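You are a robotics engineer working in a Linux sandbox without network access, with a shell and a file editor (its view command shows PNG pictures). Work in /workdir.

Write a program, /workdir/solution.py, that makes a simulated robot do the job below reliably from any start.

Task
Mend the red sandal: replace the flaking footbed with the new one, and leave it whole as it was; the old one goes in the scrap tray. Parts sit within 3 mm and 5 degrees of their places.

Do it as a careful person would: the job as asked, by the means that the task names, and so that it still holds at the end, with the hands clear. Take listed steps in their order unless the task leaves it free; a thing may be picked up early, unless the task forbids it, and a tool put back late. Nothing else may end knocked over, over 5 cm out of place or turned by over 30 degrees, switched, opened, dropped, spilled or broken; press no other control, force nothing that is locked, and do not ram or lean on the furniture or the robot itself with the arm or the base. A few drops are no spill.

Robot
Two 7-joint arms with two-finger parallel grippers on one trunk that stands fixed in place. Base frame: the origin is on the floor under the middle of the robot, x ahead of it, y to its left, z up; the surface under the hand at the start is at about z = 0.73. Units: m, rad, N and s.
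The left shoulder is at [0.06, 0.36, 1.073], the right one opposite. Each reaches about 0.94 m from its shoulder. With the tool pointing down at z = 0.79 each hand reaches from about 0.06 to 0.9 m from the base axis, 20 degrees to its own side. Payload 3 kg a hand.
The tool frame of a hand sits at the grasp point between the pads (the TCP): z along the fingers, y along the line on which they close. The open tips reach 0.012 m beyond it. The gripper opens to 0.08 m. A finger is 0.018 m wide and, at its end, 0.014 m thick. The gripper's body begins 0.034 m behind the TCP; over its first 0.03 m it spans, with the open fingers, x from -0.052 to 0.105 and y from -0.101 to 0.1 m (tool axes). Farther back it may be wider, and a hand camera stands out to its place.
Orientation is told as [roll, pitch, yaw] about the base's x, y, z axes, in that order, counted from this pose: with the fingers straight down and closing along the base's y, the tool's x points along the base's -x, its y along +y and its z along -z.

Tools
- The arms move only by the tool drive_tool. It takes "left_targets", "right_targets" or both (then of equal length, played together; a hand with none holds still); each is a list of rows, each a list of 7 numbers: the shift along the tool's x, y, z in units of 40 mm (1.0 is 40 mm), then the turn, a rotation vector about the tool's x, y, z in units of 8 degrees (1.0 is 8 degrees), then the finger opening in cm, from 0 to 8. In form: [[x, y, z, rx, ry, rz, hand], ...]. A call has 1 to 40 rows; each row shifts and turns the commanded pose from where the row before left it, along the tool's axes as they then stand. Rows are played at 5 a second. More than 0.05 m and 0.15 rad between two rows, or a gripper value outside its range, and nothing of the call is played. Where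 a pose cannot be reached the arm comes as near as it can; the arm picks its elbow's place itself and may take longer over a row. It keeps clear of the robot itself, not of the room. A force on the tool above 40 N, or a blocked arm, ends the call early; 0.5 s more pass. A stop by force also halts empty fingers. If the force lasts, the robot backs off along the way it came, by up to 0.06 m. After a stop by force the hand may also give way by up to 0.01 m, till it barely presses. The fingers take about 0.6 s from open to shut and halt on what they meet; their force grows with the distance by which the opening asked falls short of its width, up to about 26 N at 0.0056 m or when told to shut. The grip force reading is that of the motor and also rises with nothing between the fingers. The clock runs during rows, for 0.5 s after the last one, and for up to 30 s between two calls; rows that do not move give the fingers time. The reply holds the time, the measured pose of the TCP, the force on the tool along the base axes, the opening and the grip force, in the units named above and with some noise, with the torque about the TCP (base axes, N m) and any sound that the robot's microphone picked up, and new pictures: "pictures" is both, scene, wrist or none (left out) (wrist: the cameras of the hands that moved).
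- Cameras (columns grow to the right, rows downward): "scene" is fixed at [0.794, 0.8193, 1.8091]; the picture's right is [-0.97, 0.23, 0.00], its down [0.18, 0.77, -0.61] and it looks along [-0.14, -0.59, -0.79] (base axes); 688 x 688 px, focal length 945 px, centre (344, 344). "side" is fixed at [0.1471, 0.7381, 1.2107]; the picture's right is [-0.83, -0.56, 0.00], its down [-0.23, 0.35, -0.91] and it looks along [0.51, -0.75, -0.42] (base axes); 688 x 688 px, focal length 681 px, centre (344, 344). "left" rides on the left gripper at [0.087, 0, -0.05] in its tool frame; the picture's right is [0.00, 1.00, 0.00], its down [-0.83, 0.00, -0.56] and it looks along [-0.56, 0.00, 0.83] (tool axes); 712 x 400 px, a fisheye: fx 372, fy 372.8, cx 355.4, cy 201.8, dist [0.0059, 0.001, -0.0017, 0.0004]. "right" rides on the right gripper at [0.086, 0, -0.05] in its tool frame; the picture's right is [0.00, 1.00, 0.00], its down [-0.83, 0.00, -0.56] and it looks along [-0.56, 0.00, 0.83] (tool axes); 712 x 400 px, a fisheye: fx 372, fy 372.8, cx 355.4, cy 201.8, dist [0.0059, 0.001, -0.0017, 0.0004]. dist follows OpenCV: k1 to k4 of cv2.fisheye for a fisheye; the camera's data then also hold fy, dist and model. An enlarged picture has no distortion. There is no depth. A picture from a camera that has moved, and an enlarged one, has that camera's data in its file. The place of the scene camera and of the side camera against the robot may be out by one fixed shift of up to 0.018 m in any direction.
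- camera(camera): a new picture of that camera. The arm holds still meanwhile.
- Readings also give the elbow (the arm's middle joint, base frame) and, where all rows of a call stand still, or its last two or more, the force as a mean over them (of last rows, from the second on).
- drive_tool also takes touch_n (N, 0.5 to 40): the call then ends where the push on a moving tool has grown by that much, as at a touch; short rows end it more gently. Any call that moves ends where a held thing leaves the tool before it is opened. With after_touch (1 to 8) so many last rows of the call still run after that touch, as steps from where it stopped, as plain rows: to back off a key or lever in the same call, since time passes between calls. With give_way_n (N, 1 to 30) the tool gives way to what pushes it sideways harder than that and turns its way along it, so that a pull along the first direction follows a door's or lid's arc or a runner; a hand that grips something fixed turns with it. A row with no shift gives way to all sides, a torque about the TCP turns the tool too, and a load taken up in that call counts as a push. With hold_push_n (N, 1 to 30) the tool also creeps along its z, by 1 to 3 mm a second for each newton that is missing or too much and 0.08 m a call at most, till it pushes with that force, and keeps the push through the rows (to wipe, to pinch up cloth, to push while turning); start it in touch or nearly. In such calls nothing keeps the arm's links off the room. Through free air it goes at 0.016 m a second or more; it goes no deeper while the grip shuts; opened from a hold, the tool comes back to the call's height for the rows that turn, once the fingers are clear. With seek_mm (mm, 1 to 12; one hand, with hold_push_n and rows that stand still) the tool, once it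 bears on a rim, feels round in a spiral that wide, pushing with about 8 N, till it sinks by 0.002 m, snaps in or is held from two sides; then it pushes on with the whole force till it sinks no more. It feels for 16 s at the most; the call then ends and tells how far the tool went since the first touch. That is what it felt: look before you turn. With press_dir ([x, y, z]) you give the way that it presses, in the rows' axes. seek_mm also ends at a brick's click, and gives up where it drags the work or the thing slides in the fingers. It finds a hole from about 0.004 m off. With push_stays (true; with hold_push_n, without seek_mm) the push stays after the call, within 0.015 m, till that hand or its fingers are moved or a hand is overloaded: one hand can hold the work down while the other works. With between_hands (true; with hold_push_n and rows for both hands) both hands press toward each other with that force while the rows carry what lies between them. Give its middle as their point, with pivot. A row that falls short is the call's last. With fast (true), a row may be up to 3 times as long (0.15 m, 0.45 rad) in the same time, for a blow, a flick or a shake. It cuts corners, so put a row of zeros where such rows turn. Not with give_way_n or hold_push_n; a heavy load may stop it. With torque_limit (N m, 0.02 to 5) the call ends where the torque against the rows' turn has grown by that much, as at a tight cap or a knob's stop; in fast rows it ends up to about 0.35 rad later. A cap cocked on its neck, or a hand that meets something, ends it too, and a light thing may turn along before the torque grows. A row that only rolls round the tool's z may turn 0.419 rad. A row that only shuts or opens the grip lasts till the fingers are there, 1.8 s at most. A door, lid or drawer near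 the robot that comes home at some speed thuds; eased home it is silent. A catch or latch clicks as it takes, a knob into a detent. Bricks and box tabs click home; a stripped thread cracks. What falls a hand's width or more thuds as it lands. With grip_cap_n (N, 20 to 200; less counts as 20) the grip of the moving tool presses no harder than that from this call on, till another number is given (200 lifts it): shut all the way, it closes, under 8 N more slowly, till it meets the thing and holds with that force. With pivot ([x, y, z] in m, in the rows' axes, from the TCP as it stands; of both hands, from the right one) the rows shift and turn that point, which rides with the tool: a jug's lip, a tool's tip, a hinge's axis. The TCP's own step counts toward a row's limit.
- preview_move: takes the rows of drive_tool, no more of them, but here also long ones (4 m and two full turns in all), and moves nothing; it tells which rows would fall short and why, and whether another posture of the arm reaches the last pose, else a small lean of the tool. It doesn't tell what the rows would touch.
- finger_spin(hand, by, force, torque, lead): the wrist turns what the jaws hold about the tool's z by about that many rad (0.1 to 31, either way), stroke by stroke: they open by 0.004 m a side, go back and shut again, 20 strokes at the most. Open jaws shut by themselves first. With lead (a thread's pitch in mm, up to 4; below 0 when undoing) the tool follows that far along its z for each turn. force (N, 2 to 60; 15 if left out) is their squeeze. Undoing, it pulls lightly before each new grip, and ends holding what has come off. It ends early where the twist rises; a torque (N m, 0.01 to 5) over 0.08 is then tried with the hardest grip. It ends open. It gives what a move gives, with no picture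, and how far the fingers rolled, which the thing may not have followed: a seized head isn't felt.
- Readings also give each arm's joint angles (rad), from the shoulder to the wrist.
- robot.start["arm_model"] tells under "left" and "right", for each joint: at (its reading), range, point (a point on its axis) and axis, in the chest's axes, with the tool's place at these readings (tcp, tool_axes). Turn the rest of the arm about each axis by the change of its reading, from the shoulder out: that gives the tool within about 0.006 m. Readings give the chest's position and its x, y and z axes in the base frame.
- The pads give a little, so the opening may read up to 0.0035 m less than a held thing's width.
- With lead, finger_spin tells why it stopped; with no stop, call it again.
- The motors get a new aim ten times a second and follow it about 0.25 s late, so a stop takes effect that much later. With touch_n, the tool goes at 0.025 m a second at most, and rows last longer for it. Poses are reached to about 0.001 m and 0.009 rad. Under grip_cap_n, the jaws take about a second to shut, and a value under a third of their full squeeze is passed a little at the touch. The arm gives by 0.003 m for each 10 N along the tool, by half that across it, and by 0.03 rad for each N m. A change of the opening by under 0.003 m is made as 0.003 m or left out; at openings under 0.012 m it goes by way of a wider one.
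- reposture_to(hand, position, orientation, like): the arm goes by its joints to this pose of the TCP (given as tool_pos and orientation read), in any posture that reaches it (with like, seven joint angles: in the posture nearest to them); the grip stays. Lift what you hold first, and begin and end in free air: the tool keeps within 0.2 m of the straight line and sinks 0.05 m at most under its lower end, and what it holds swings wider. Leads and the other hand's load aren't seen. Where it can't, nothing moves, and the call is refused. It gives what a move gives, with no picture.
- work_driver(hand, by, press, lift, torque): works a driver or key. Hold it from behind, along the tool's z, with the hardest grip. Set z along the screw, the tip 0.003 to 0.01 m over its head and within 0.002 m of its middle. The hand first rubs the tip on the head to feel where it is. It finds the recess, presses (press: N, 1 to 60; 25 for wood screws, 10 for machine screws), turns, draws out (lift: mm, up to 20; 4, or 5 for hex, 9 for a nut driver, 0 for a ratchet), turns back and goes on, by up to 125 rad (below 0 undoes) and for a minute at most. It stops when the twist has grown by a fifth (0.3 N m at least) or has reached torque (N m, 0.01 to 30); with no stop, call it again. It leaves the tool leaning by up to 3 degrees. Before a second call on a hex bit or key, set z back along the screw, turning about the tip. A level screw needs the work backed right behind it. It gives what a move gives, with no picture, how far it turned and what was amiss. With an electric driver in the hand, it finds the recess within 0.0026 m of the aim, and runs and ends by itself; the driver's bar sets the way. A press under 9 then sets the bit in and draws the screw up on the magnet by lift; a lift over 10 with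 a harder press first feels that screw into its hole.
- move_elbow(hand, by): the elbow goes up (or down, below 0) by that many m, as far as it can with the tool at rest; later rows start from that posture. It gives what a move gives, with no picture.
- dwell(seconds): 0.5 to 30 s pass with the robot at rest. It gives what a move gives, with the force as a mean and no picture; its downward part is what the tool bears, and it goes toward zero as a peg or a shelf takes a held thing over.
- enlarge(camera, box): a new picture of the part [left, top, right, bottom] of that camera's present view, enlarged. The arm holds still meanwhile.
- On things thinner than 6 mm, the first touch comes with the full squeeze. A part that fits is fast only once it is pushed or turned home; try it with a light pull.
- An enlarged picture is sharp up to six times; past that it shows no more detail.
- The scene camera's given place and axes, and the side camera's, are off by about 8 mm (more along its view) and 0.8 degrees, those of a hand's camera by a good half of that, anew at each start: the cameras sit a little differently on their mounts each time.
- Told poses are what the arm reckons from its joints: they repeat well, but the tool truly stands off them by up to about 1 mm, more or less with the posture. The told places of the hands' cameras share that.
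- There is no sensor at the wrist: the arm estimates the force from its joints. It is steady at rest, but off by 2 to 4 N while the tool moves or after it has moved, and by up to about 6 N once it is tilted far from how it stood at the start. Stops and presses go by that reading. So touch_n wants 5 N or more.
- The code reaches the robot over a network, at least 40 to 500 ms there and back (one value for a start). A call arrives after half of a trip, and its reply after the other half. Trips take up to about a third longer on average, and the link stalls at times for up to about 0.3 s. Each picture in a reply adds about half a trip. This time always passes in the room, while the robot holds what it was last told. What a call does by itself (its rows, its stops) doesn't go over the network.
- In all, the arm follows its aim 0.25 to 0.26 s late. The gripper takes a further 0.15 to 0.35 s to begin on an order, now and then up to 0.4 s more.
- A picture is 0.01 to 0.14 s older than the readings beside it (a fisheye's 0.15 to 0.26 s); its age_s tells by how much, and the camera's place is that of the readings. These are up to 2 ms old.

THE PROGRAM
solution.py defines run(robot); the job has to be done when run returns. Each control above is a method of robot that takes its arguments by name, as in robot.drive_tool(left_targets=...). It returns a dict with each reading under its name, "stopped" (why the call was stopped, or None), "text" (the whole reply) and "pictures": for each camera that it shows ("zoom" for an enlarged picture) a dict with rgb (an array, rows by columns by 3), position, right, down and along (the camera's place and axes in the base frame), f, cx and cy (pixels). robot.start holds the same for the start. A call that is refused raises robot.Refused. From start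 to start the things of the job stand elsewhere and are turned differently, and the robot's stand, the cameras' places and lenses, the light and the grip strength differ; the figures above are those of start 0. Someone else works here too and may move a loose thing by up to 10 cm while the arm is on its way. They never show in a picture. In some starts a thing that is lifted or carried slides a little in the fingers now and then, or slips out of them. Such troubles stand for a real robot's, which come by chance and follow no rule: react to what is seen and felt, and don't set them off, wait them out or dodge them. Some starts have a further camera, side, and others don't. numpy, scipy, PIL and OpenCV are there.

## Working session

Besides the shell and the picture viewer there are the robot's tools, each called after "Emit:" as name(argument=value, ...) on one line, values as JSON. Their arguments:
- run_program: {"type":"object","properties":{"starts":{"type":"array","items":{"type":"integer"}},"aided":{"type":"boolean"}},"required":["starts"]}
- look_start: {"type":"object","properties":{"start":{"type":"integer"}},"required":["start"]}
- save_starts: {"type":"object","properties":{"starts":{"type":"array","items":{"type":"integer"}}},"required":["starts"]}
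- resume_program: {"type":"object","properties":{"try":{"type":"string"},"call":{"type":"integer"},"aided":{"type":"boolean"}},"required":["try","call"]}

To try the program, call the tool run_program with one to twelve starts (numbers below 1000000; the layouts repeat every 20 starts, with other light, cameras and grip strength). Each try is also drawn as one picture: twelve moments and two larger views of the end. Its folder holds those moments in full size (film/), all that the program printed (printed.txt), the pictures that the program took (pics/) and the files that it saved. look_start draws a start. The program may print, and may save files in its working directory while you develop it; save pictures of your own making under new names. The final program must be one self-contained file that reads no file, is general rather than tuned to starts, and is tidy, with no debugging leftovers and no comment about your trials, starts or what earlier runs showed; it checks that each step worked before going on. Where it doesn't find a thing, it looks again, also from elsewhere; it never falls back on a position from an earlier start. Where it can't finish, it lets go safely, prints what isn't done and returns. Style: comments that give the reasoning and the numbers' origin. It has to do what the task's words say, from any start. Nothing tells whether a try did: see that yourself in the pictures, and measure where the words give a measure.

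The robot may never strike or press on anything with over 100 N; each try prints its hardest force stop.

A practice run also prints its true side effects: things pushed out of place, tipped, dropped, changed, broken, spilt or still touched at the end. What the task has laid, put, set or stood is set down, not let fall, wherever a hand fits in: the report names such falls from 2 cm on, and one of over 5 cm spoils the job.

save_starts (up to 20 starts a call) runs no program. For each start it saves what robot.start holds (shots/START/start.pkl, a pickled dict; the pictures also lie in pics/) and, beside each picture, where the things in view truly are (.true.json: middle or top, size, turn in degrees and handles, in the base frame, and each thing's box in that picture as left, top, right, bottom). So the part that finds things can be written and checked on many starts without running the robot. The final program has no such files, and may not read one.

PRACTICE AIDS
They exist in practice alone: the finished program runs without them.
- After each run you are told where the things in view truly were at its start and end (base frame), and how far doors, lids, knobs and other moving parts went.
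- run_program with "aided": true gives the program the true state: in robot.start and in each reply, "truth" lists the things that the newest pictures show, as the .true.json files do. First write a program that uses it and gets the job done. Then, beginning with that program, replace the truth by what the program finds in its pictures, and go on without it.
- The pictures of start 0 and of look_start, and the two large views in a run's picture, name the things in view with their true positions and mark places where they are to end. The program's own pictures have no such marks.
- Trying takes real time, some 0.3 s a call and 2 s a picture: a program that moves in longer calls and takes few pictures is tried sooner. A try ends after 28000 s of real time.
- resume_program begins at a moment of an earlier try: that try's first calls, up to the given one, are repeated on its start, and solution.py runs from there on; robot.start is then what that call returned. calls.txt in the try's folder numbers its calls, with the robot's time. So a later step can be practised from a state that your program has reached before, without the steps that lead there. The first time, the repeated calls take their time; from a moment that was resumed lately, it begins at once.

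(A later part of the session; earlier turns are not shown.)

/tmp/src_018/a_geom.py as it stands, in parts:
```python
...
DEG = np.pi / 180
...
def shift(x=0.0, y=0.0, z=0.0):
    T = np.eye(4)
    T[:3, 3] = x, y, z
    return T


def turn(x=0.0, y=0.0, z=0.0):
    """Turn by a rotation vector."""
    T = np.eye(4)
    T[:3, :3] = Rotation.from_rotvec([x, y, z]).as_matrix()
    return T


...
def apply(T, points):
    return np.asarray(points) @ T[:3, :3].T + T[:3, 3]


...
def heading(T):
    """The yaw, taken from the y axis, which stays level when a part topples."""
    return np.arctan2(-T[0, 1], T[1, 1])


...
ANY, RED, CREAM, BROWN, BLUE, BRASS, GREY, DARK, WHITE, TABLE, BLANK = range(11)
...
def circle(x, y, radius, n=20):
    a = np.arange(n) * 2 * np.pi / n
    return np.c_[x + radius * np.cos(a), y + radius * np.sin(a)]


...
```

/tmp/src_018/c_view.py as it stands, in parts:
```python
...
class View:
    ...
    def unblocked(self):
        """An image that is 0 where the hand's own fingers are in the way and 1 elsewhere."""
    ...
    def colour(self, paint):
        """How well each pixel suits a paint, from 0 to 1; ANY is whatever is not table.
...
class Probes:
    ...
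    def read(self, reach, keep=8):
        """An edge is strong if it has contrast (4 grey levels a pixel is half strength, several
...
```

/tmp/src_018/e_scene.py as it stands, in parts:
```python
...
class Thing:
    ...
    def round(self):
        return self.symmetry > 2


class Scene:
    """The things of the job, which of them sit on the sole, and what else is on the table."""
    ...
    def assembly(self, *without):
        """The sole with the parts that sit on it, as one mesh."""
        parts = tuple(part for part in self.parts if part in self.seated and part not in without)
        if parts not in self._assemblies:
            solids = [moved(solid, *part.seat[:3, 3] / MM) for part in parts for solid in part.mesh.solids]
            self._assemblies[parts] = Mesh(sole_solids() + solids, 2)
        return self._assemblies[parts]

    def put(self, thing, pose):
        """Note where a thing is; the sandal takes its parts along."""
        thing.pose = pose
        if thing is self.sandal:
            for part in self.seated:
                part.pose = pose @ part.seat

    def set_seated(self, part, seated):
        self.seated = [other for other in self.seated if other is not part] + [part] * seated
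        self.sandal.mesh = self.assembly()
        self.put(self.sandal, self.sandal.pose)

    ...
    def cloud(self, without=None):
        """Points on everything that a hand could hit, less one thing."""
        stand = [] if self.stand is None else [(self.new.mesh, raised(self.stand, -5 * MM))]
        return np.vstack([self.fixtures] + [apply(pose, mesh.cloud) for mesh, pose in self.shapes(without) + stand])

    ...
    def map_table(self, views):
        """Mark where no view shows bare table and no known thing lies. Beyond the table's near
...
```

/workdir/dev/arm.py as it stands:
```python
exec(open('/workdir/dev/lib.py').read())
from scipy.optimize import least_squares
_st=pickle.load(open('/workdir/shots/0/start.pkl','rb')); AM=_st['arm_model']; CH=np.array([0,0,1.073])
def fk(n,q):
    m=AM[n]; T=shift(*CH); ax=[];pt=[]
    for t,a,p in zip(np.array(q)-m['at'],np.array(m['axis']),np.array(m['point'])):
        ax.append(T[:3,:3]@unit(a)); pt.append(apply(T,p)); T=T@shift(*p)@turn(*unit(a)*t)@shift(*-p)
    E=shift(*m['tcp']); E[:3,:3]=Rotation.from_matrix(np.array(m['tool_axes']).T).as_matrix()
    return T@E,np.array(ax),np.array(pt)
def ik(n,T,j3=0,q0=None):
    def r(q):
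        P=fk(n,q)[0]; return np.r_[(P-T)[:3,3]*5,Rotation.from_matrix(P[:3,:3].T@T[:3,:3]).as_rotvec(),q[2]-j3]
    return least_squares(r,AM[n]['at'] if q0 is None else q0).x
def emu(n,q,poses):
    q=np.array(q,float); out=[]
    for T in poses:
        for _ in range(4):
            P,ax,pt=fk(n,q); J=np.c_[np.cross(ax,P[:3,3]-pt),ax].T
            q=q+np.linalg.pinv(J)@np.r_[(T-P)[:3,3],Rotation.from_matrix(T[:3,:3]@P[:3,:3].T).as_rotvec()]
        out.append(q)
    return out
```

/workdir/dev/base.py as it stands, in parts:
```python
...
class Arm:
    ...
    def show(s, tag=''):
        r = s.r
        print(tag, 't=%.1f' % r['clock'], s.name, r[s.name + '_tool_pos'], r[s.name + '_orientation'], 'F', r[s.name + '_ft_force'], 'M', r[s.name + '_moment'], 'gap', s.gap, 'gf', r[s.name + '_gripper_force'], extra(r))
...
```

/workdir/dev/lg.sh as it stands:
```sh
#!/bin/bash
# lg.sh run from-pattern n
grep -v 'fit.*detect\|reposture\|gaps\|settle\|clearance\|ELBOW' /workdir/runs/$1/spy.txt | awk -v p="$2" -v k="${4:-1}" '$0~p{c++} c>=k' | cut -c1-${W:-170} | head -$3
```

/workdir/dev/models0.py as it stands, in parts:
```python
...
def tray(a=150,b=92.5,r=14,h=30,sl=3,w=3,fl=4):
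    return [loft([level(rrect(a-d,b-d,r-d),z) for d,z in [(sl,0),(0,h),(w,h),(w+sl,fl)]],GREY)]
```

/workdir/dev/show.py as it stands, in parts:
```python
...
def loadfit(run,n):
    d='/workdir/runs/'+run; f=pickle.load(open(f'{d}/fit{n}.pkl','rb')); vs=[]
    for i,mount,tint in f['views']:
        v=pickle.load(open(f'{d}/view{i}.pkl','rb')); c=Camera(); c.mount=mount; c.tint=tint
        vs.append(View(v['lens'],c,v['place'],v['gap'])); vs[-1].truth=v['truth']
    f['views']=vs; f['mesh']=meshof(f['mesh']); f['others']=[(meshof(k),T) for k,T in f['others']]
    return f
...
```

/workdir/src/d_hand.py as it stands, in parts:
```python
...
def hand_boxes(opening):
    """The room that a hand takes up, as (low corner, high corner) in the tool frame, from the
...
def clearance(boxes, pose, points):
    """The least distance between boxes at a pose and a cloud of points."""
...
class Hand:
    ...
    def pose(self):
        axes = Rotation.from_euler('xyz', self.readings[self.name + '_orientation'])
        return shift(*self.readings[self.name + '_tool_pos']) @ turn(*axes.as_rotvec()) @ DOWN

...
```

```bash
cd /workdir; cat dev/mock.py; cat dev/fault.py | head -80; nproc; free -g
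```

```text
# control-flow test with a perfect robot and no real pictures after the survey
exec(open('/workdir/dev/arm.py').read())
exec(compile(open('/workdir/src/f_job.py').read(),'f_job','exec'))
class Mock:
    class Refused(Exception): pass
    def __init__(s,k):
        s.start=pickle.load(open(f'/workdir/shots/{k}/start.pkl','rb')); s.rd=dict(s.start); s.n=0; s.elb=[]; s.dev=[]
        s.q={n:np.array(s.rd[n+'_joint angles']) for n in ('left','right')}; s.T={n:Hand(s,s.rd,n).pose for n in s.q}
        s.pic=pickle.load(open(f'/workdir/runs/010_start{k}/survey.pkl','rb'))[0][1]; s.faults=[]
    def upd(s,n):
        T=s.T[n]; s.rd[n+'_tool_pos']=T[:3,3].tolist(); s.rd[n+'_orientation']=Rotation.from_matrix((T@DOWN)[:3,:3]).as_euler('xyz').tolist(); s.rd[n+'_joint angles']=s.q[n].tolist()
    def drive_tool(s,**kw):
        s.n+=1; n='left' if 'left_targets' in kw else 'right'; rows=kw[n+'_targets']; assert len(rows)<=40; s.rd['stopped']=None; s.rd['text']=''
        h=getattr(job,n); ps=[]
        for r in rows:
            assert np.linalg.norm(r[:3])*.04<=.05 and np.linalg.norm(r[3:6])*8*DEG<=.15 and 0<=r[6]<=8,r
            s.T[n]=s.T[n]@step(np.r_[np.array(r[:3])*.04,np.array(r[3:6])*8*DEG]); ps.append(s.T[n])
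        qs=emu(n,s.q[n],ps[::-2][::-1]); s.q[n]=qs[-1]
        if n=='right': s.elb.append((min(fk(n,q)[2][3][1] for q in qs),np.round(s.T[n][:3,3],2).tolist()))
        if rows[-1][6]>0: s.rd[n+'_finger_gap']=rows[-1][6]/100
        elif s.rd[n+'_finger_gap']>0 and not h.load:
            fr=sys._getframe(2); s.rd[n+'_finger_gap']=fr.f_locals['part'].width if fr.f_code.co_name=='take_hold' else 0
        s.rd['text']='heard: pop snap'; s.rd[n+'_ft_force']=[0,0,s.rd[n+'_ft_force'][2]+4]
        if s.n in s.faults: s.rd['stopped']='fault'; print('   fault at',s.n,sys._getframe(3).f_code.co_name,sys._getframe(4).f_code.co_name); s.rd[n+'_finger_gap']*=s.n%2
        s.upd(n); return dict(s.rd)
    def preview_move(s,**kw): return dict(text='every row is in reach')
    def reposture_to(s,hand,position,orientation,like):
        q0=s.q[hand]; s.q[hand]=q=ik(hand,s.T[hand],like[2],like); s.upd(hand); P,_,pt=fk(hand,(q+q0)/2)
        s.dev.append((round(distance(P,s.T[hand])*1000,1),round(abs(q-q0).max(),2),round(abs(q-like).max(),2),sys._getframe(2).f_code.co_name,sys._getframe(4).f_code.co_name))
        if hand=='right': s.elb.append((min(pt[3][1],fk(hand,q)[2][3][1]),'repost'))
        return dict(s.rd)
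    def camera(s,camera):
        R=(s.T[camera]@MOUNT)[:3,:3]; return dict(pictures={camera:dict(s.pic,right=R[:,0],down=R[:,1],along=R[:,2])})
    def enlarge(s,camera,box): return dict(pictures=dict(zoom=s.camera(camera)['pictures'][camera]))
_fit,_cal,_det,_sv=fit,calibrate,Job.detect,Job.survey
def fit(mesh,pose,views,*a,**k): return _fit(mesh,pose,views,*a,**k) if getattr(views[0],'real',0) else (pose,0.6)
def calibrate(views,mesh=None,pose=None): return _cal(views) if mesh is None else pose
def _d(self,thing,views,heights,reach=np.inf,loose=False):
    if getattr(views[0],'real',0): return _det(self,thing,views,heights,reach,loose)
    if loose and not self.scene.sits_right(thing) and thing.pose[2,3]>0.76:
        return shift(thing.pose[0,3]+0.02,0.16,self.scene.height)@thing.rests[int(thing in self.scene.caps)],0.6
    return thing.pose,0.6
Job.detect=_d
def _s(self):
    _sv(self); vs=[View(c,getattr(self,n).camera,T[:3,3],g) for n,c,T,g in pickle.load(open(f'/workdir/runs/010_start{K}/survey.pkl','rb'))]
    for v in vs: v.real=1
    return vs
Job.survey=_s
if __name__=='__main__':
    for K in map(int,sys.argv[1].split(',')):
        t=time.time(); r=Mock(K); r.faults=list(map(int,sys.argv[2].split(','))) if sys.argv[2:] else []; job=Job(r); job.mend()
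        print(K,r.n,'drives %.0fs'%(time.time()-t),'tray y %.2f'%job.scene.tray.pose[1,3],[(round(e,3),p) for e,p in sorted(r.elb,key=lambda e:e[0])[:3]],len(r.dev),'reposts',sum(d[3]=='follow' for d in r.dev),sorted(r.dev)[-3:])

_PLAN = {(0.523, 0.328, 1.045, 0.544, -0.178, 0.982): [('set_aside', 'left rear', 'drop', 0.6, 1), ('put_on', 'right front', 'drop', 0.5, 1)], (0.526, 0.1, 0.989, 0.507, -0.382, 0.986): [('set_aside', 'ankle', 'drop', 0.7, 1), ('put_on', 'toe', 'drop', 0.4, 1)], (0.47, 0.316, 1.012, 0.611, -0.214, 0.979): [('set_aside', 'toe', 'drop', 0.4, 1), ('put_on', 'ankle', 'drop', 0.6, 1)], (0.521, 0.311, 1.061, 0.552, -0.138, 0.972): [('set_aside', 'pad', 'drop', 0.4, 1), ('put_on', 'pad', 'drop', 0.85, 1)], (0.629, 0.109, 1.026, 0.48, -0.29, 1.009): [('scrap', 'old', 'drop', 0.1, 1), ('put_on', 'new', 'drop', 0.7, 1)], (0.558, 0.19, 1.067, 0.535, -0.265, 1.061): [('scrap', 'old', 'drop', 0.6, 1), ('put_on', 'new', 'drop', 0.8, 2)], (0.646, 0.261, 1.029, 0.613, -0.238, 1.016): [('set_aside', 'left front', 'move', 'sandal', (0.04, -0.05, 8)), ('scrap', 'old', 'move', 'tray', (-0.06, 0.05, 10)), ('put_on', 'right rear', 'move', 'right rear', (0.03, -0.06, 0))], (0.48, 0.068, 1.011, 0.474, -0.306, 1.093): [('put_on', 'new', 'move', 'new', (0.05, 0.06, 10)), ('put_on', 'pad', 'move', 'pad', (-0.02, 0.02, 0)), ('put_on', 'toe', 'move', 'sandal', (0.02, 0.02, 5))], (0.462, 0.273, 0.999, 0.408, -0.042, 1.078): [('set_aside', 'left front', 'drop', 0.0, 1), ('set_aside', 'right rear', 'drop', 0.2, 1), ('put_on', 'left rear', 'drop', 1.0, 1)], (0.664, 0.203, 1.033, 0.582, -0.245, 1.065): [('put_on', 'right rear', 'drop', 0.8, 1), ('put_on', 'left front', 'drop', 0.1, 1), ('put_on', 'left rear', 'drop', 0.9, 1)], (0.555, 0.244, 1.051, 0.512, -0.199, 1.047): [('set_aside',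 'ankle', 'drop', 0.1, 1), ('put_on', 'toe', 'drop', 0.9, 1)], (0.652, 0.218, 1.064, 0.588, -0.365, 1.037): [('scrap', 'old', 'drop', 0.35, 1), ('put_on', 'new', 'drop', 0.15, 1)]}

_ins = Job.insist
def _in(self, action, thing):
    if 'plan' not in _S:
        st = self.left.robot.start; k = np.r_[st['left_tool_pos'], st['right_tool_pos']]
        _S['plan'] = list(_PLAN[min(_PLAN, key=lambda q: abs(k - q).max())]); _log('PLAN', _S['plan'])
    _S['step'] = (action.__name__, thing.name); _S['trav'] = 0
    for f in list(_S['plan']):
        if f[0] == action.__name__ and f[1] in thing.name and f[2] == 'move':
            sc = self.scene; t = [t for t in sc.parts + [sc.sandal, sc.tray] if f[3] in t.name][0]; dx, dy, a = f[4]
            sc.put(t, shift(dx, dy) @ t.pose @ turn(z=a * DEG)); _S['plan'].remove(f); _log('FAULT', f)
    return _ins(self, action, thing)
Job.insist = _in
_fol = Hand.follow
def _f(self, poses):
    if self.load and _sys._getframe(2).f_code.co_name == 'travel':
        _S['trav'] += 1
        for f in _S['plan']:
            if f[0] == _S['step'][0] and f[1] in _S['step'][1] and f[2] == 'drop' and _S['trav'] >= f[4]:
                _S['plan'].remove(f); goal = self.pose[:2, 3] + f[3] * (poses[-1] - self.pose)[:2, 3]
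                k = int(np.argmin([np.linalg.norm(T[:2, 3] - goal) - 0.1 * T[2, 3] for T in poses]))
                T = poses[k].copy(); T[:2, 3] = goal
                _fol(self, poses[:k] + self.path(poses[k - 1] if k else self.pose, T)); _log('FAULT', f, np.round((self.pose @ self.hold)[:3, 3], 3))
                self.set_fingers(self.load.opening); self.set_fingers(0); self.look()
                _log('   now', [(t['centre'], t['yaw'], t['tilt']) for t in _S['truth'] if t['name'] == _name(self.load.mesh)])
                raise Setback('induced slip')
    _fol(self, poses)
Hand.follow = _f
2
               total        used        free      shared  buff/cache   available
Mem:               3           0           3           0           0           3
Swap:              0           0           0
```

```bash
cd /workdir; cat dev/lib.py | head -30; grep -n "scrap\|!!" runs/024_start1/spy.txt | head -20; dev/lg.sh 024_start1 "scrap \[" 24
```

```text
import sys,pickle,glob,json,time
from PIL import Image
for _f in sorted(glob.glob('/workdir/src/[a-e]_*.py')): exec(compile(open(_f).read(),_f,'exec'))
NOC=np.zeros((0,3,3))
_s=open('/workdir/dev/models0.py').read(); exec(_s[_s.index('def draw('):_s.index('def fitpose')])
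def things(s):
    tr={}
    for f in glob.glob(f'/workdir/shots/{s}/pics/*.true.json'):
        for t in json.load(open(f))['things']:
            if 'centre' in t: tr[t['name']]=t
    return tr
def whole():
    return Mesh(sole_solids()+[moved(s,z=19) for s in footbed_solids(BROWN)]+[moved(lathe(PAD_PROFILE,BLUE,n=32),-90,0,19)]+[moved(s,55,0,24) for s in toe_strap_solids()]+[moved(s,-78,0,24) for s in ankle_strap_solids()]+[moved(lathe(CAP_PROFILE,BRASS,n=20),x,y,27) for x,y in POSTS],2.5)
def survey(s):
    cams={'left':Camera(),'right':Camera()}
    vs=[View(c,cams[n],T[:3,3],g) for n,c,T,g in pickle.load(open(f'/workdir/runs/010_start{s}/survey.pkl','rb'))]
    for c in cams.values(): c.learn_tint([v for v in vs if v.camera is c])
    return vs
9:[12 14s]   fit 4 detect scrap tray sup 0.54 moved [-8.2  0.1  0.8] [-0.3 -0.5  7.5] err [0.7 0.2 0.8] yaw 167/-103 tilt 1/0
10:[12 14s]   fit 5 detect scrap tray sup 0.33 moved [5.  8.8 1. ] [ -0.2  -0.1 -12.7] err [28.9 -6.2  1. ] yaw -13/-103 tilt 0/0
11:[12 14s]   fit 6 detect scrap tray sup 0.30 moved [ 9.3 12.8  1.2] [-0.1  0.   7.3] err [ 78.3 -17.2   1.2] yaw 167/-103 tilt 0/0
12:[12 14s]   DETECT the scrap tray sup 0.54 [ 0.642 -0.385  0.731] err [0.7 0.2 0.8] yaw 167/-103 tilt 1/0
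30:[38 70s]   fit 16 track scrap tray sup 0.51 moved [ 0.3 -0.1  0. ] [ 0.   0.  -0.2] err [1.1 0.  0.9] yaw 167/-103 tilt 0/0
98:[188 303s]   !! set_aside induced slip
174:[257 433s] scrap ['the old footbed'] real 623
181:[265 446s]   !! scrap the fingers missed the old footbedawk: warning: escape sequence `\[' treated as plain `['
awk: cmd. line:1: (FILENAME=- FNR=1) fatal: invalid regexp: unbalanced [: /scrap [/
```

```bash
cd /workdir; for r in runs/01[1-9]_* runs/020_*; do [ -f $r/spy.txt ] && n=$(grep -c '!! \(set_aside\|put_on\|scrap\|slide\|get_b\)' $r/spy.txt) && echo "$r: $(grep '!! \(set_aside\|put_on\|scrap\|slide\|get_b\)' $r/spy.txt | cut -d' ' -f5- | cut -c1-70 | head -3 | tr '\n' ';')"; done; grep -h "## moved" runs/01[1-9]_*/spy.txt runs/020_*/spy.txt | grep -v sandal | head
```

```text
runs/011_start0: !! set_aside the right rear cap is not to be seen in the fingers;
runs/012_start0: !! set_aside the right hand was stopped (stopped in row 6 (right hand);
runs/012_start21: !! set_aside the left hand was stopped (stopped in row 4 (right hand):;
runs/012_start25: !! scrap no grip on the old footbed serves;
runs/012_start28: !! set_aside the left hand was stopped (stopped in row 4 (right hand):;
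runs/013_start21: !! set_aside the right hand fell short;
runs/013_start25: !! slide the left hand fell short;
runs/013_start28: !! set_aside the right hand was stopped (stopped in row 21 (right hand;
runs/014_start21: !! put_on the heel pad does not go down on its seat;
runs/014_start25: !! put_on the new footbed is not to be seen in the fingers;
runs/014_start26: !! get_bearings the scrap tray is not where it was;
runs/014_start28: !! get_bearings the right hand was stopped (stopped in row 13 (right h;
runs/014_start29: !! scrap the old footbed does not go down into the tray;
runs/014_start30: !! set_aside the sandal cannot be held down;
runs/014_start31: !! put_on something is in the way at the toe strap;
runs/014_start32: !! put_on the heel pad does not go down on its seat;
runs/018_start25: !! put_on the ankle strap does not go down on its seat;
runs/018_start34: !! put_on the heel pad has slid too far in the fingers;
runs/018_start37: !! put_on something is in the way at the ankle strap;
runs/018_start38: !! put_on the heel pad has slid too far in the fingers;
runs/018_start46: !! set_aside the right rear cap did not come up;
runs/020_start2: !! set_aside the right hand was stopped (stopped in row 2 (right hand);
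runs/020_start4: !! put_on the new footbed does not go down on its seat;
runs/020_start7: !! put_on the fingers missed the ankle strap;
[218 380s]    ## moved scrap tray [0.673, -0.357, 0.745] [0.673, -0.351, 0.745]
[216 433s]    ## moved scrap tray [0.58, -0.314, 0.745] [0.58, -0.307, 0.745]
```

```bash
cd /workdir; sed -n 140,200p runs/024_start1/spy.txt | grep -v 'fit.*detect' | cut -c1-200
```

```text
[210 345s]   DETECT the ankle strap sup 0.58 [0.356 0.074 0.731] err [ 0.8 -0.7  1. ] yaw -1/-1 tilt 0/0
[210 345s] set_aside ['the ankle strap'] real 560
[213 361s]   fit 77 track ankle strap sup 0.58 moved [-0.3  0.2 -0.2] [-0.   0.   0.1] err [ 0.5 -0.5  0.8] yaw -1/-1 tilt 0/0
[215 367s]   creep left  at [0.352 0.074 0.794] [ 0. -0. -1.] off [ 0.2 -0.4 -0.6] F -0.3
[216 369s]   shut left gap 64.4 gf 27.2
[219 374s]   fit 78 see_hold ankle strap sup 0.72 moved [-0.2 -0.9 -0.2] [ 0.4 -0.4 -0. ] err [-0.3 -0.8  1.1] yaw -1/-1 tilt 1/1
[219 374s]   fit 79 see_hold ankle strap sup 0.72 moved [-0.  -0.9 -0.4] [ 0.4 -0.4 -0.1] err [-0.4 -0.8  1.3] yaw -1/-1 tilt 1/1
[220 376s]   creep left  at [0.322 0.105 0.796] [ 1.  0. -1.] off [-0.   0.   0.2] F -0.4
[223 379s]   fit 80 track ankle strap sup 0.58 moved [-0.2 -0.   0. ] [ 0.  -0.   0.3] err [ 0.8 -0.   0.9] yaw -1/-1 tilt 0/0
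[223 379s] set_aside ['the toe strap'] real 582
[225 382s]     reposture left -0.178 [0.0941, 0.3611, 1.3981] 
[226 383s]     reposture left 0.007 [0.0921, 0.3519, 1.398] 
[230 389s]     reposture right 0.115 [0.2439, -0.245, 1.317] 
[231 390s]   fit 81 track red sandal sole sup 0.61 moved [-0.3  0.4 -0.2] [-0.   0.   0.1] err [0.3 0.4 0.9] yaw -1/-1 tilt 0/0
[233 396s]   creep right  at [ 0.556 -0.001  0.796] [ 0.  0. 89.] off [-0.2  0.  -0.3] F 0.5
[234 398s]   shut right gap 37.4 gf 26.8
[237 404s]   fit 82 see_hold toe strap sup 0.76 moved [-0.4  0.1 -0.1] [ 0.2  0.8 -0.3] err [0.7 1.4 0.2] yaw -1/-1 tilt 1/0
[237 404s]   fit 83 see_hold toe strap sup 0.77 moved [-0.4  0.  -0.8] [ 0.2  0.7 -0.2] err [0.7 1.4 0.9] yaw -1/-1 tilt 1/0
[238 406s]   creep right  at [ 0.714 -0.046  0.773] [ 0. -1. 88.] off [-0.7  0.3  0.8] F -0.8
[241 409s]   fit 84 track toe strap sup 0.83 moved [-0.4 -0.1  0.2] [-0.1 -0.  -0.1] err [0.6 0.9 0.6] yaw -1/-1 tilt 0/0
[241 409s] set_aside ['the heel pad'] real 603
[244 413s]   fit 85 track red sandal sole sup 0.57 moved [-0.2 -0.1 -0.5] [ 0.  -0.1 -0.3] err [0.1 0.3 0.4] yaw -1/-1 tilt 0/0
[246 419s]   creep right  at [0.411 0.003 0.768] [-0. -0. -2.] off [-0.5  0.5 -0.5] F 0.3
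[248 422s]   shut right gap 33.3 gf 26.8
[252 427s]   fit 86 see_hold heel pad sup 0.56 moved [-0.9  0.1 -0. ] [-0.1 -0.3  0.1] err [ 0.9 -0.2  0.1] yaw -2/-4 tilt 1/0
[252 427s]   fit 87 see_hold heel pad sup 0.56 moved [-0.6  0.1 -0.2] [-0.1 -0.   0.1] err [ 0.6 -0.2  0.3] yaw -2/-4 tilt 0/0
[253 430s]   creep right  at [ 0.339 -0.046  0.75 ] [-0. -0. -1.] off [-0.2 -0.6  0. ] F 0.9
[257 433s]   fit 88 track heel pad sup 0.61 moved [-1.1  0.3 -0.1] [ 0. -0. -0.] err [-0.1  0.3  1.2] yaw -1/-4 tilt 0/0
[257 433s] scrap ['the old footbed'] real 623
[260 435s]     reposture right -0.175 [0.1889, -0.222, 1.34] 
[261 436s]     reposture right -0.01 [0.203, -0.2372, 1.34] 
[262 438s]   fit 89 track red sandal sole sup 0.62 moved [ 0.4 -0.1  0.3] [ 0.2 -0.   0.1] err [0.5 0.1 0.7] yaw -1/-1 tilt 0/0
[264 444s]   creep right  at [ 0.476 -0.003  0.762] [ -0. -15.  -1.] off [-0.4  0.1  0. ] F -0.3
[265 444s]    ## moved red sandal sole [0.501, 0.0, 0.747] [0.511, 0.0, 0.747]
[265 446s]   shut right gap 56.3 gf 26.6
[265 446s]   !! scrap the fingers missed the old footbed
[265 446s]      gaps [79.5, 56.3] [array([0.57, 0.34, 1.01]), array([ 0.476, -0.002,  0.762])]
[265 446s] recover ['the old footbed'] real 630
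[267 449s] find ['the sandal'] real 632
[271 456s]     reposture left 0.059 [0.1789, 0.2681, 1.3631] 
[278 465s]     reposture left -0.023 [0.1811, 0.2559, 1.3581] 
[279 466s]   DETECT the sandal sup 0.58 [0.512 0.    0.73 ] err [ 0.6  0.  -0. ] yaw -1/-1 tilt 0/0
[281 470s]     reposture left -0.298 [0.1301, 0.361, 1.3917] 
[284 476s]     reposture right 0.049 [0.1902, -0.2641, 1.3559] 
[288 481s]     reposture right 0.016 [0.1969, -0.2519, 1.3492] 
[292 485s]   DETECT the sandal sup 0.62 [0.511 0.    0.732] err [0.2 0.4 1.5] yaw -1/-1 tilt 0/0
[292 485s]   fit 96 track red sandal sole sup 0.62 moved [0. 0. 0.] [ 0. -0. -0.] err [0.2 0.4 1.5] yaw -1/-1 tilt 0/0
[292 485s] find ['the old footbed'] real 664
[302 502s]     reposture left 0.028 [0.1838, 0.2598, 1.358] 
```

```bash
cd /workdir; cat dev/arm.py | head -40; cat > /tmp/t1.py <<'E'
exec(open('/workdir/dev/show.py').read().split("if __name__")[0])
f=loadfit('024_start1',89)
sc=Scene()
P=f['T']@sc.old.seat
cl=np.vstack([apply(T,m.cloud) for m,T in f['others']])
for m,T in f['others']: print(len(m.cloud),np.round(T[:3,3],3))
sc.seated=[]; sole=apply(f['T'],sc.assembly().cloud)
for g in sc.old.grips:
    print(np.round(g[:3,3]*1000,1),np.round(g[:3,2],2),clearance(hand_boxes(sc.old.opening),P@g,cl),clearance(hand_boxes(sc.old.opening),P@g,sole))
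E
python3 /tmp/t1.py; python3 dev/show.py 024_start1 89
```

```text
exec(open('/workdir/dev/lib.py').read())
from scipy.optimize import least_squares
_st=pickle.load(open('/workdir/shots/0/start.pkl','rb')); AM=_st['arm_model']; CH=np.array([0,0,1.073])
def fk(n,q):
    m=AM[n]; T=shift(*CH); ax=[];pt=[]
    for t,a,p in zip(np.array(q)-m['at'],np.array(m['axis']),np.array(m['point'])):
        ax.append(T[:3,:3]@unit(a)); pt.append(apply(T,p)); T=T@shift(*p)@turn(*unit(a)*t)@shift(*-p)
    E=shift(*m['tcp']); E[:3,:3]=Rotation.from_matrix(np.array(m['tool_axes']).T).as_matrix()
    return T@E,np.array(ax),np.array(pt)
def ik(n,T,j3=0,q0=None):
    def r(q):
        P=fk(n,q)[0]; return np.r_[(P-T)[:3,3]*5,Rotation.from_matrix(P[:3,:3].T@T[:3,:3]).as_rotvec(),q[2]-j3]
    return least_squares(r,AM[n]['at'] if q0 is None else q0).x
def emu(n,q,poses):
    q=np.array(q,float); out=[]
    for T in poses:
        for _ in range(4):
            P,ax,pt=fk(n,q); J=np.c_[np.cross(ax,P[:3,3]-pt),ax].T
            q=q+np.linalg.pinv(J)@np.r_[(T-P)[:3,3],Rotation.from_matrix(T[:3,:3]@P[:3,:3].T).as_rotvec()]
        out.append(q)
    return out
1948 [0.673 0.19  0.747]
411 [ 0.339 -0.045  0.731]
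1141 [ 0.715 -0.045  0.731]
1685 [0.325 0.105 0.731]
118 [0.4   0.076 0.731]
118 [0.566 0.106 0.731]
118 [ 0.4   -0.075  0.731]
118 [ 0.535 -0.106  0.731]
2462 [ 0.642 -0.385  0.731]
[-22.   -3.5   5.5] [ 0.  0. -1.] 0.05 0.011063679315670712
[-22.   -3.5   5.5] [-0.  0. -1.] 0.05 0.011063679315670717
[-22.   -3.5  13. ] [ 0.  0. -1.] 0.05 0.01110878031108725
[-22.   -3.5  13. ] [-0.  0. -1.] 0.05 0.01110878031108726
[-22.8  -3.5   5.4] [ 0.26  0.   -0.97] 0.029377141799574367 0.011084324742120948
[-21.2  -3.5   5.4] [-0.26  0.   -0.97] 0.04208994404121985 0.011049999999999997
[-24.7  -3.5  12.6] [ 0.26  0.   -0.97] 0.03536459988813738 0.011084324742120948
[-19.3  -3.5  12.6] [-0.26  0.   -0.97] 0.04754318146700034 0.011377496282574135
```

View /tmp/m.png

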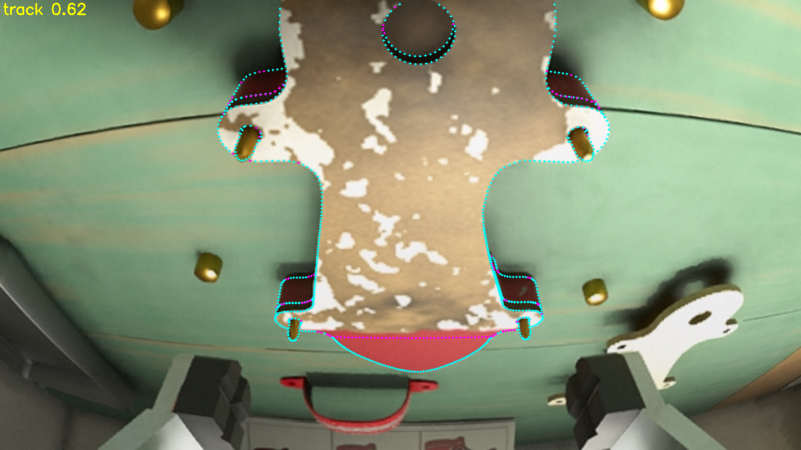

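```bash
cd /workdir; cat >> /tmp/t1.py <<'E'
g16=loadfit('024_start1',16); g17=loadfit('024_start1',17)
sc=Scene(); import re
fs=loadfit('024_start1',1)
log=open('/workdir/runs/024_start1/spy.txt').read()
print([l for l in log.split('\n') if 'DETECT' in l][:3])
sc.tray.pose=g16['T']; sc.new.pose=g17['T']; sc.put(sc.sandal,g16['others'][-1][1])
sc.map_table(g16['views'])
for yaw in (0,np.pi):
  tg=sc.tray.pose@shift(z=0.013)@turn(z=yaw)
  for g in sc.old.grips:
    print(round(heading(tg)/DEG),np.round(g[:3,3]*1000,1),np.round(g[:3,2],2),np.round(g[:3,0],1),'%.4f %.4f'%(clearance(hand_boxes(sc.old.opening),tg@g,sc.fixtures),clearance(hand_boxes(sc.old.opening),tg@g,apply(sc.tray.pose,sc.tray.mesh.cloud))))
im=np.zeros((900,900,3),np.uint8)
def px(p): return (int(450-p[1]*600),int(850-p[0]*700))
for p in sc.taken: cv2.circle(im,px(p),1,(80,80,80),-1)
for p in sc.fixtures[np.argsort(sc.fixtures[:,2])]: cv2.circle(im,px(p),2,(255,int((p[2]-0.73)*900),0),-1)
for p in sc.cloud()[len(sc.fixtures):]: cv2.circle(im,px(p),1,(0,200,255),-1)
Image.fromarray(im).save('/tmp/m.png')
E
python3 /tmp/t1.py | tail -18
```

```text
[-19.3  -3.5  12.6] [-0.26  0.   -0.97] 0.04754318146700034 0.011377496282574135
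['[12 14s]   DETECT the sandal sup 0.48 [ 0.614 -0.073  0.731] err [0.4 0.4 0.7] yaw -103/-103 tilt 0/0', '[12 14s]   DETECT the scrap tray sup 0.54 [ 0.642 -0.385  0.731] err [0.7 0.2 0.8] yaw 167/-103 tilt 1/0', '[12 14s]   DETECT the new footbed sup 0.61 [0.673 0.19  0.748] err [ 1.3 -0.5  2.6] yaw 0/0 tilt 0/0']
167 [-22.   -3.5   5.5] [ 0.  0. -1.] [-1.  0. -0.] 0.0014 0.0025
167 [-22.   -3.5   5.5] [-0.  0. -1.] [ 1. -0. -0.] 0.0014 0.0025
167 [-22.   -3.5  13. ] [ 0.  0. -1.] [-1.  0. -0.] 0.0014 0.0100
167 [-22.   -3.5  13. ] [-0.  0. -1.] [ 1. -0. -0.] 0.0014 0.0100
167 [-22.8  -3.5   5.4] [ 0.26  0.   -0.97] [-1.   0.  -0.3] 0.0014 0.0006
167 [-21.2  -3.5   5.4] [-0.26  0.   -0.97] [ 1.  -0.  -0.3] 0.0014 0.0005
167 [-24.7  -3.5  12.6] [ 0.26  0.   -0.97] [-1.   0.  -0.3] 0.0014 0.0078
167 [-19.3  -3.5  12.6] [-0.26  0.   -0.97] [ 1.  -0.  -0.3] 0.0014 0.0078
-13 [-22.   -3.5   5.5] [ 0.  0. -1.] [-1.  0. -0.] 0.0000 0.0025
-13 [-22.   -3.5   5.5] [-0.  0. -1.] [ 1. -0. -0.] 0.0000 0.0025
-13 [-22.   -3.5  13. ] [ 0.  0. -1.] [-1.  0. -0.] 0.0000 0.0100
-13 [-22.   -3.5  13. ] [-0.  0. -1.] [ 1. -0. -0.] 0.0000 0.0100
-13 [-22.8  -3.5   5.4] [ 0.26  0.   -0.97] [-1.   0.  -0.3] 0.0046 0.0005
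-13 [-21.2  -3.5   5.4] [-0.26  0.   -0.97] [ 1.  -0.  -0.3] 0.0000 0.0005
-13 [-24.7  -3.5  12.6] [ 0.26  0.   -0.97] [-1.   0.  -0.3] 0.0046 0.0078
-13 [-19.3  -3.5  12.6] [-0.26  0.   -0.97] [ 1.  -0.  -0.3] 0.0000 0.0079
```

View /tmp/m.png

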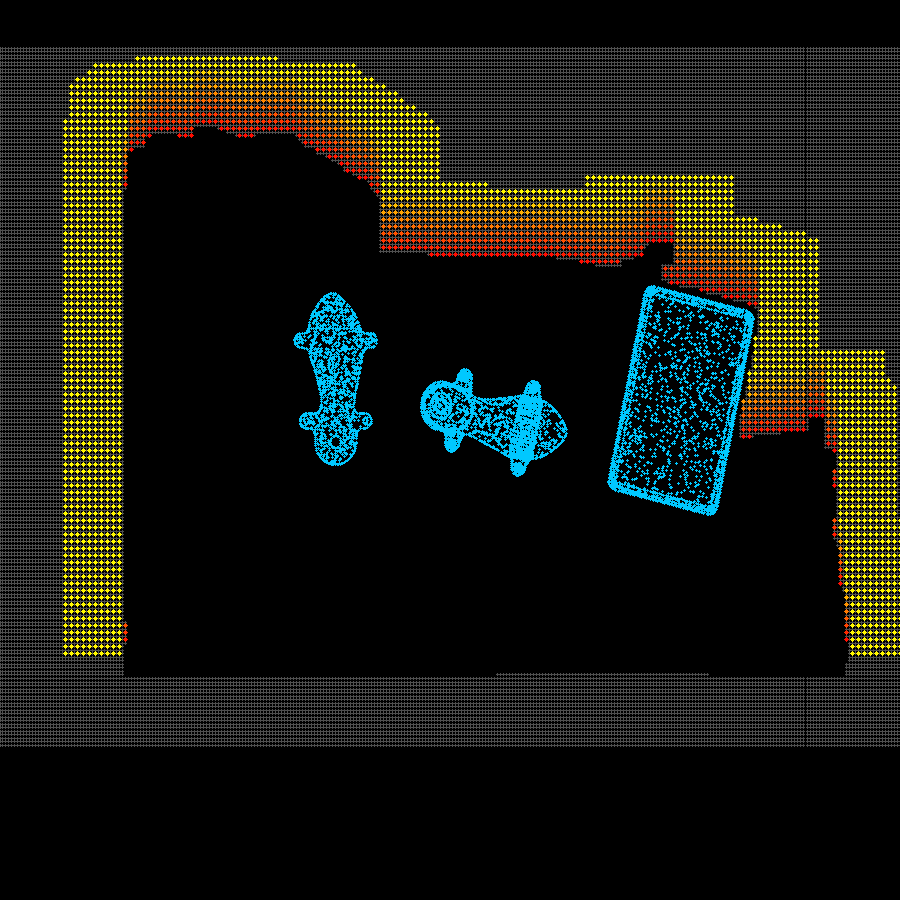

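```bash
cd /workdir; cat > /tmp/t2.py <<'E'
exec(open('/workdir/dev/show.py').read().split("if __name__")[0])
g=loadfit('024_start1',16)
ims=[]
for v in g['views'][3:]:
    ims.append(np.hstack([v.rgb.astype(np.uint8),np.repeat((v.colour(TABLE)*v.unblocked()*255).astype(np.uint8)[...,None],3,2)]))
Image.fromarray(np.vstack(ims)).save('/tmp/m.png')
E
python3 /tmp/t2.py
```

```text
(no output)
```

View /tmp/m.png

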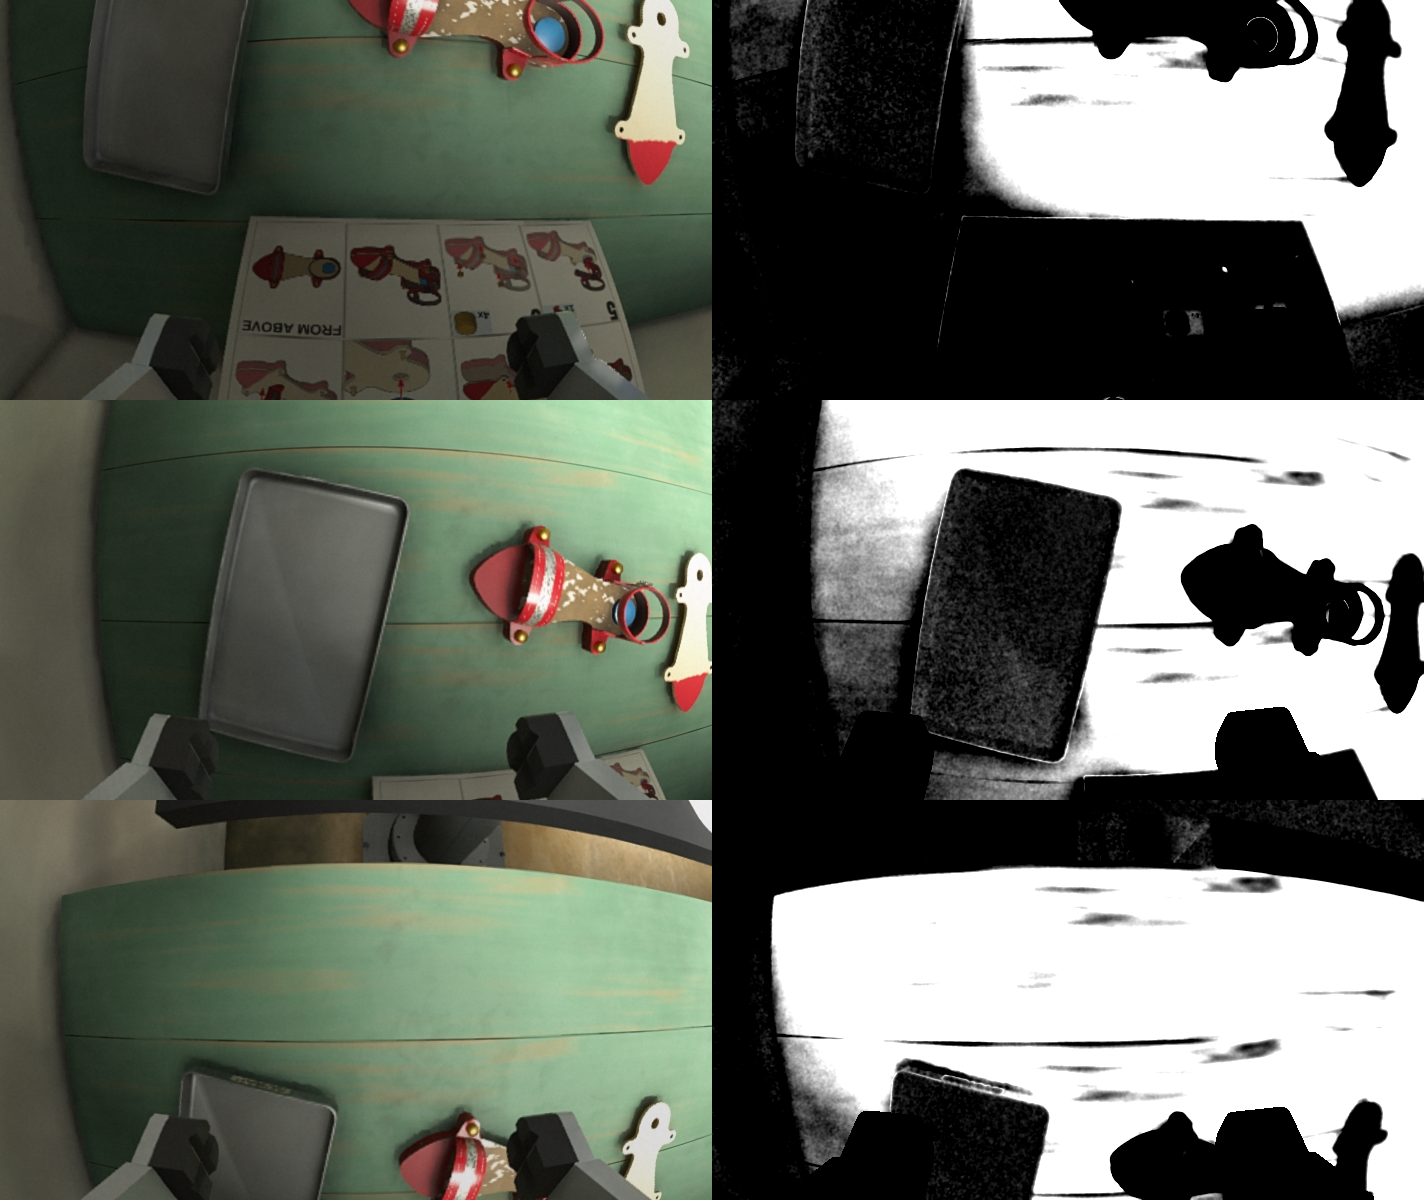

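```bash
cd /workdir; for s in 4 5 11; do echo "== $s"; grep -v 'fit.*detect\|reposture\|gaps\|settle\|ELBOW' runs/024_start$s/spy.txt | awk '/FAULT/{c=14} c>0{print; c--}' | cut -c1-190; done
```

```text
== 4
[245 380s] FAULT ('scrap', 'old', 'drop', 0.1, 1) [ 0.517 -0.037  0.776]
[247 382s]   shut right gap 0.0 gf 19.3
[248 382s]    now [([0.518, -0.021, 0.762], -3.0, 9)]
[248 382s]   !! scrap induced slip
[248 382s] recover ['the old footbed'] real 537
[249 383s]   shut right gap 0.0 gf 18.9
[250 385s] find ['the old footbed'] real 538
[260 396s]   DETECT the old footbed sup 0.55 [ 0.518 -0.022  0.76 ] err [-0.4 -1.   0.3] yaw -3/-3 tilt 9/9
[270 413s]   DETECT the old footbed sup 0.46 [ 0.518 -0.023  0.76 ] err [-0.3 -1.4  0. ] yaw -3/-3 tilt 9/9
[270 413s] scrap ['the old footbed'] real 585
[274 423s]   fit 65 track flaking footbed sup 0.59 moved [ 0.8 -0.1 -0.4] [ 0.2 -0.1  0.2] err [ 0.5 -1.5 -0.4] yaw -3/-3 tilt 9/9
[276 428s]   creep right  at [ 0.497 -0.023  0.773] [-8.  0. -3.] off [0.3 0.6 0.1] F 0.7
[277 430s]   shut right gap 60.5 gf 28.0
[280 437s]   fit 66 see_hold flaking footbed sup 0.54 moved [-0.3  0.9  0. ] [-0.   0.3 -0.1] err [ 0.1 -0.9 -0.4] yaw 3/3 tilt 0/0
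[301 466s] FAULT ('put_on', 'new', 'drop', 0.7, 1) [0.536 0.148 0.772]
[303 469s]   shut left gap 0.0 gf 21.9
[304 469s]    now [([0.536, 0.148, 0.732], 0.0, 0)]
[304 469s]   !! put_on induced slip
[304 469s] recover ['the new footbed'] real 622
[305 470s]   shut left gap 0.0 gf 22.1
[306 472s] find ['the new footbed'] real 623
[315 480s]   DETECT the new footbed sup 0.69 [0.536 0.147 0.73 ] err [-0.5 -0.8  0. ] yaw 0/0 tilt 0/0
[324 497s]   DETECT the new footbed sup 0.78 [0.536 0.148 0.73 ] err [-0.5 -0.2  0.4] yaw 1/0 tilt 0/0
[324 497s] put_on ['the new footbed'] real 664
[324 497s]   !! put_on no grip on the new footbed serves
[324 497s] recover ['the new footbed'] real 664
[324 497s] find ['the new footbed'] real 664
[333 512s]   DETECT the new footbed sup 0.77 [0.536 0.148 0.73 ] err [-0.3 -0.   0.7] yaw 1/0 tilt 0/0
== 5
[233 354s] FAULT ('scrap', 'old', 'drop', 0.6, 1) [ 0.725 -0.19   0.783]
[235 357s]   shut right gap 0.0 gf 17.1
[236 357s]    now [([0.723, -0.188, 0.755], -5.0, 19)]
[236 357s]   !! scrap induced slip
[236 357s] recover ['the old footbed'] real 510
[237 357s]   shut right gap 0.0 gf 17.2
[238 359s] find ['the old footbed'] real 511
[248 370s]   DETECT the old footbed sup 0.59 [ 0.723 -0.189  0.753] err [ 0.4 -0.3  0.4] yaw -5/-5 tilt 19/19
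[259 389s]   DETECT the old footbed sup 0.55 [ 0.723 -0.189  0.754] err [ 0.3 -0.   1. ] yaw -5/-5 tilt 19/19
[259 389s] scrap ['the old footbed'] real 559
[263 401s]   fit 65 track flaking footbed sup 0.54 moved [ 0.4 -0.2 -0.2] [ 0.1 -0.1 -0. ] err [ 0.8 -0.2  0.7] yaw -5/-5 tilt 19/19
[265 406s]   creep right  at [ 0.702 -0.189  0.76 ] [-19.   1.  -5.] off [ 0.6  0.1 -0.1] F 0.0
[266 408s]   shut right gap 60.9 gf 22.0
[269 413s]   fit 66 see_hold flaking footbed sup 0.50 moved [-0.1  0.5 -0. ] [-0.6  0.2  0.1] err [-0.1  0.4  1.3] yaw -6/-7 tilt 1/1
[292 446s] FAULT ('put_on', 'new', 'drop', 0.8, 2) [0.591 0.021 0.804]
[294 449s]   shut left gap 0.0 gf 16.9
[295 449s]    now [([0.589, 0.02, 0.762], -1.0, 8)]
[295 449s]   !! put_on induced slip
[295 449s] recover ['the new footbed'] real 602
[296 450s]   shut left gap 0.0 gf 17.2
[297 451s] find ['the new footbed'] real 603
[308 462s]   DETECT the new footbed sup 0.66 [0.589 0.02  0.76 ] err [ 0.3 -0.5  0.2] yaw -1/-1 tilt 8/8
[319 481s]   DETECT the new footbed sup 0.66 [0.589 0.02  0.76 ] err [ 0.2 -0.6  0.4] yaw -1/-1 tilt 8/8
[319 481s] put_on ['the new footbed'] real 634
[323 490s]   fit 93 track new footbed sup 0.67 moved [ 0.2 -0.2  0.1] [0.1 0.1 0.1] err [ 0.4 -0.9  0.5] yaw -1/-1 tilt 8/8
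[325 496s]   creep left  at [0.568 0.015 0.773] [ 8.  1. -0.] off [0.  0.6 0.1] F 2.3
[326 497s]   shut left gap 60.6 gf 22.1
[329 502s]   fit 94 see_hold new footbed sup 0.56 moved [-0.4  0.5 -0.1] [-0.2 -0.1 -0.2] err [ 0.5 -0.   0.3] yaw -0/0 tilt 0/0
== 11
[231 400s] FAULT ('scrap', 'old', 'drop', 0.35, 1) [ 0.527 -0.108  0.776]
[233 403s]   shut right gap 0.0 gf 20.2
[234 403s]    now [([0.527, -0.109, 0.74], 0.0, 5)]
[234 403s]   !! scrap induced slip
[234 403s] recover ['the old footbed'] real 556
[235 404s]   shut right gap 0.0 gf 20.7
[236 406s] find ['the old footbed'] real 557
[246 418s]   DETECT the old footbed sup 0.58 [ 0.527 -0.109  0.738] err [-0.   0.5  0.8] yaw 0/0 tilt 1/5
[256 436s]   DETECT the old footbed sup 0.67 [ 0.527 -0.108  0.738] err [-0.3  0.4  0.3] yaw -0/0 tilt 5/5
[256 436s] scrap ['the old footbed'] real 589
[260 447s]   fit 65 track flaking footbed sup 0.67 moved [ 0.3 -0.  -0.1] [0.  0.2 0.1] err [-0.   0.4  0.2] yaw 0/0 tilt 5/5
[262 453s]   creep right  at [ 0.504 -0.112  0.75 ] [ 4. -3. -0.] off [-0.2  0.2  1.2] F 0.3
[264 456s]   shut right gap 60.4 gf 28.9
[267 462s]   fit 66 see_hold flaking footbed sup 0.58 moved [-0.1  0.8  0. ] [-0.1  0.2  0. ] err [ 0.5  0.5 -0.1] yaw 1/0 tilt 0/0
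[287 494s] FAULT ('put_on', 'new', 'drop', 0.15, 1) [0.604 0.263 0.773]
[289 497s]   shut left gap 0.0 gf 15.2
[290 497s]    now [([0.603, 0.264, 0.747], -1.0, 12)]
[290 497s]   !! put_on induced slip
[290 497s] recover ['the new footbed'] real 630
[291 498s]   shut left gap 0.0 gf 15.8
[292 500s] find ['the new footbed'] real 631
[301 512s]   DETECT the new footbed sup 0.74 [0.603 0.264 0.745] err [ 0.1 -0.2  0.7] yaw -1/-1 tilt 12/12
[310 529s]   DETECT the new footbed sup 0.71 [0.603 0.264 0.745] err [ 0.2 -0.3  0.7] yaw -1/-1 tilt 12/12
[310 529s] put_on ['the new footbed'] real 668
[314 539s]   fit 90 track new footbed sup 0.73 moved [ 0.5  0.3 -0.1] [-0.   0.   0.1] err [ 0.7 -0.   0.6] yaw -0/-1 tilt 12/12
[316 545s]   creep left  at [0.581 0.258 0.757] [12.  0. -0.] off [-0.8 -0.6 -0.5] F 1.1
[318 548s]   shut left gap 60.7 gf 29.0
[321 553s]   fit 91 see_hold new footbed sup 0.55 moved [ 0.2  0.5 -0. ] [-0.1 -0.   0.1] err [-0.4 -0.5  0.7] yaw -2/-2 tilt 0/0
```

```bash
cd /workdir; sed -i 's/+ \[part\] \* seated/+ ([part] if seated else [])/' src/e_scene.py; cat > /tmp/t3.py <<'E'
exec(open('/workdir/dev/show.py').read().split("if __name__")[0])
import re
def bearings(run):
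    log=open(f'/workdir/runs/{run}/spy.txt').read()
    a=int(re.search(r'fit (\d+) track scrap tray',log).group(1)); g=loadfit(run,a); n=loadfit(run,a+1)
    sc=Scene(); sc.tray.pose=g['T']; sc.new.pose=n['T']; sc.put(sc.sandal,g['others'][-1][1]); return sc,g['views']
def drawmap(sc,truth,s=0.3):
    im=np.zeros((int(1100*s),int(1700*s),3),np.uint8)
    def px(p): return (int((850-p[1]*1000)*s),int((1200-p[0]*1000)*s))
    for p in sc.taken: cv2.circle(im,px(p),1,(80,80,80),-1)
    for p in sc.fixtures[np.argsort(sc.fixtures[:,2])]: cv2.circle(im,px(p),2,(255,int((p[2]-0.73)*900),0),-1)
    for p in sc.cloud()[len(sc.fixtures):][::3]: cv2.circle(im,px(p),1,(0,200,255),-1)
    return im
if __name__=='__main__':
    ims=[]
    for run in sys.argv[1:]:
        sc,vs=bearings(run); sc.map_table(vs); im=drawmap(sc,None); cv2.putText(im,run,(5,20),0,0.6,(255,255,255),1); ims.append(im)
    while len(ims)%3: ims.append(ims[0]*0)
    Image.fromarray(np.vstack([np.hstack(ims[i:i+3]) for i in range(0,len(ims),3)])).save('/tmp/m.png')
E
cp /tmp/t3.py dev/maps.py; ls runs | grep 018; python3 dev/maps.py $(for i in 0 1 2 3 4 5 6 7 8 9 10 11; do echo 024_start$i; done)
```

```text
018_start25
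018_start28
018_start30
018_start31
018_start33
018_start34
018_start35
018_start36
018_start37
018_start38
018_start39
018_start46
```

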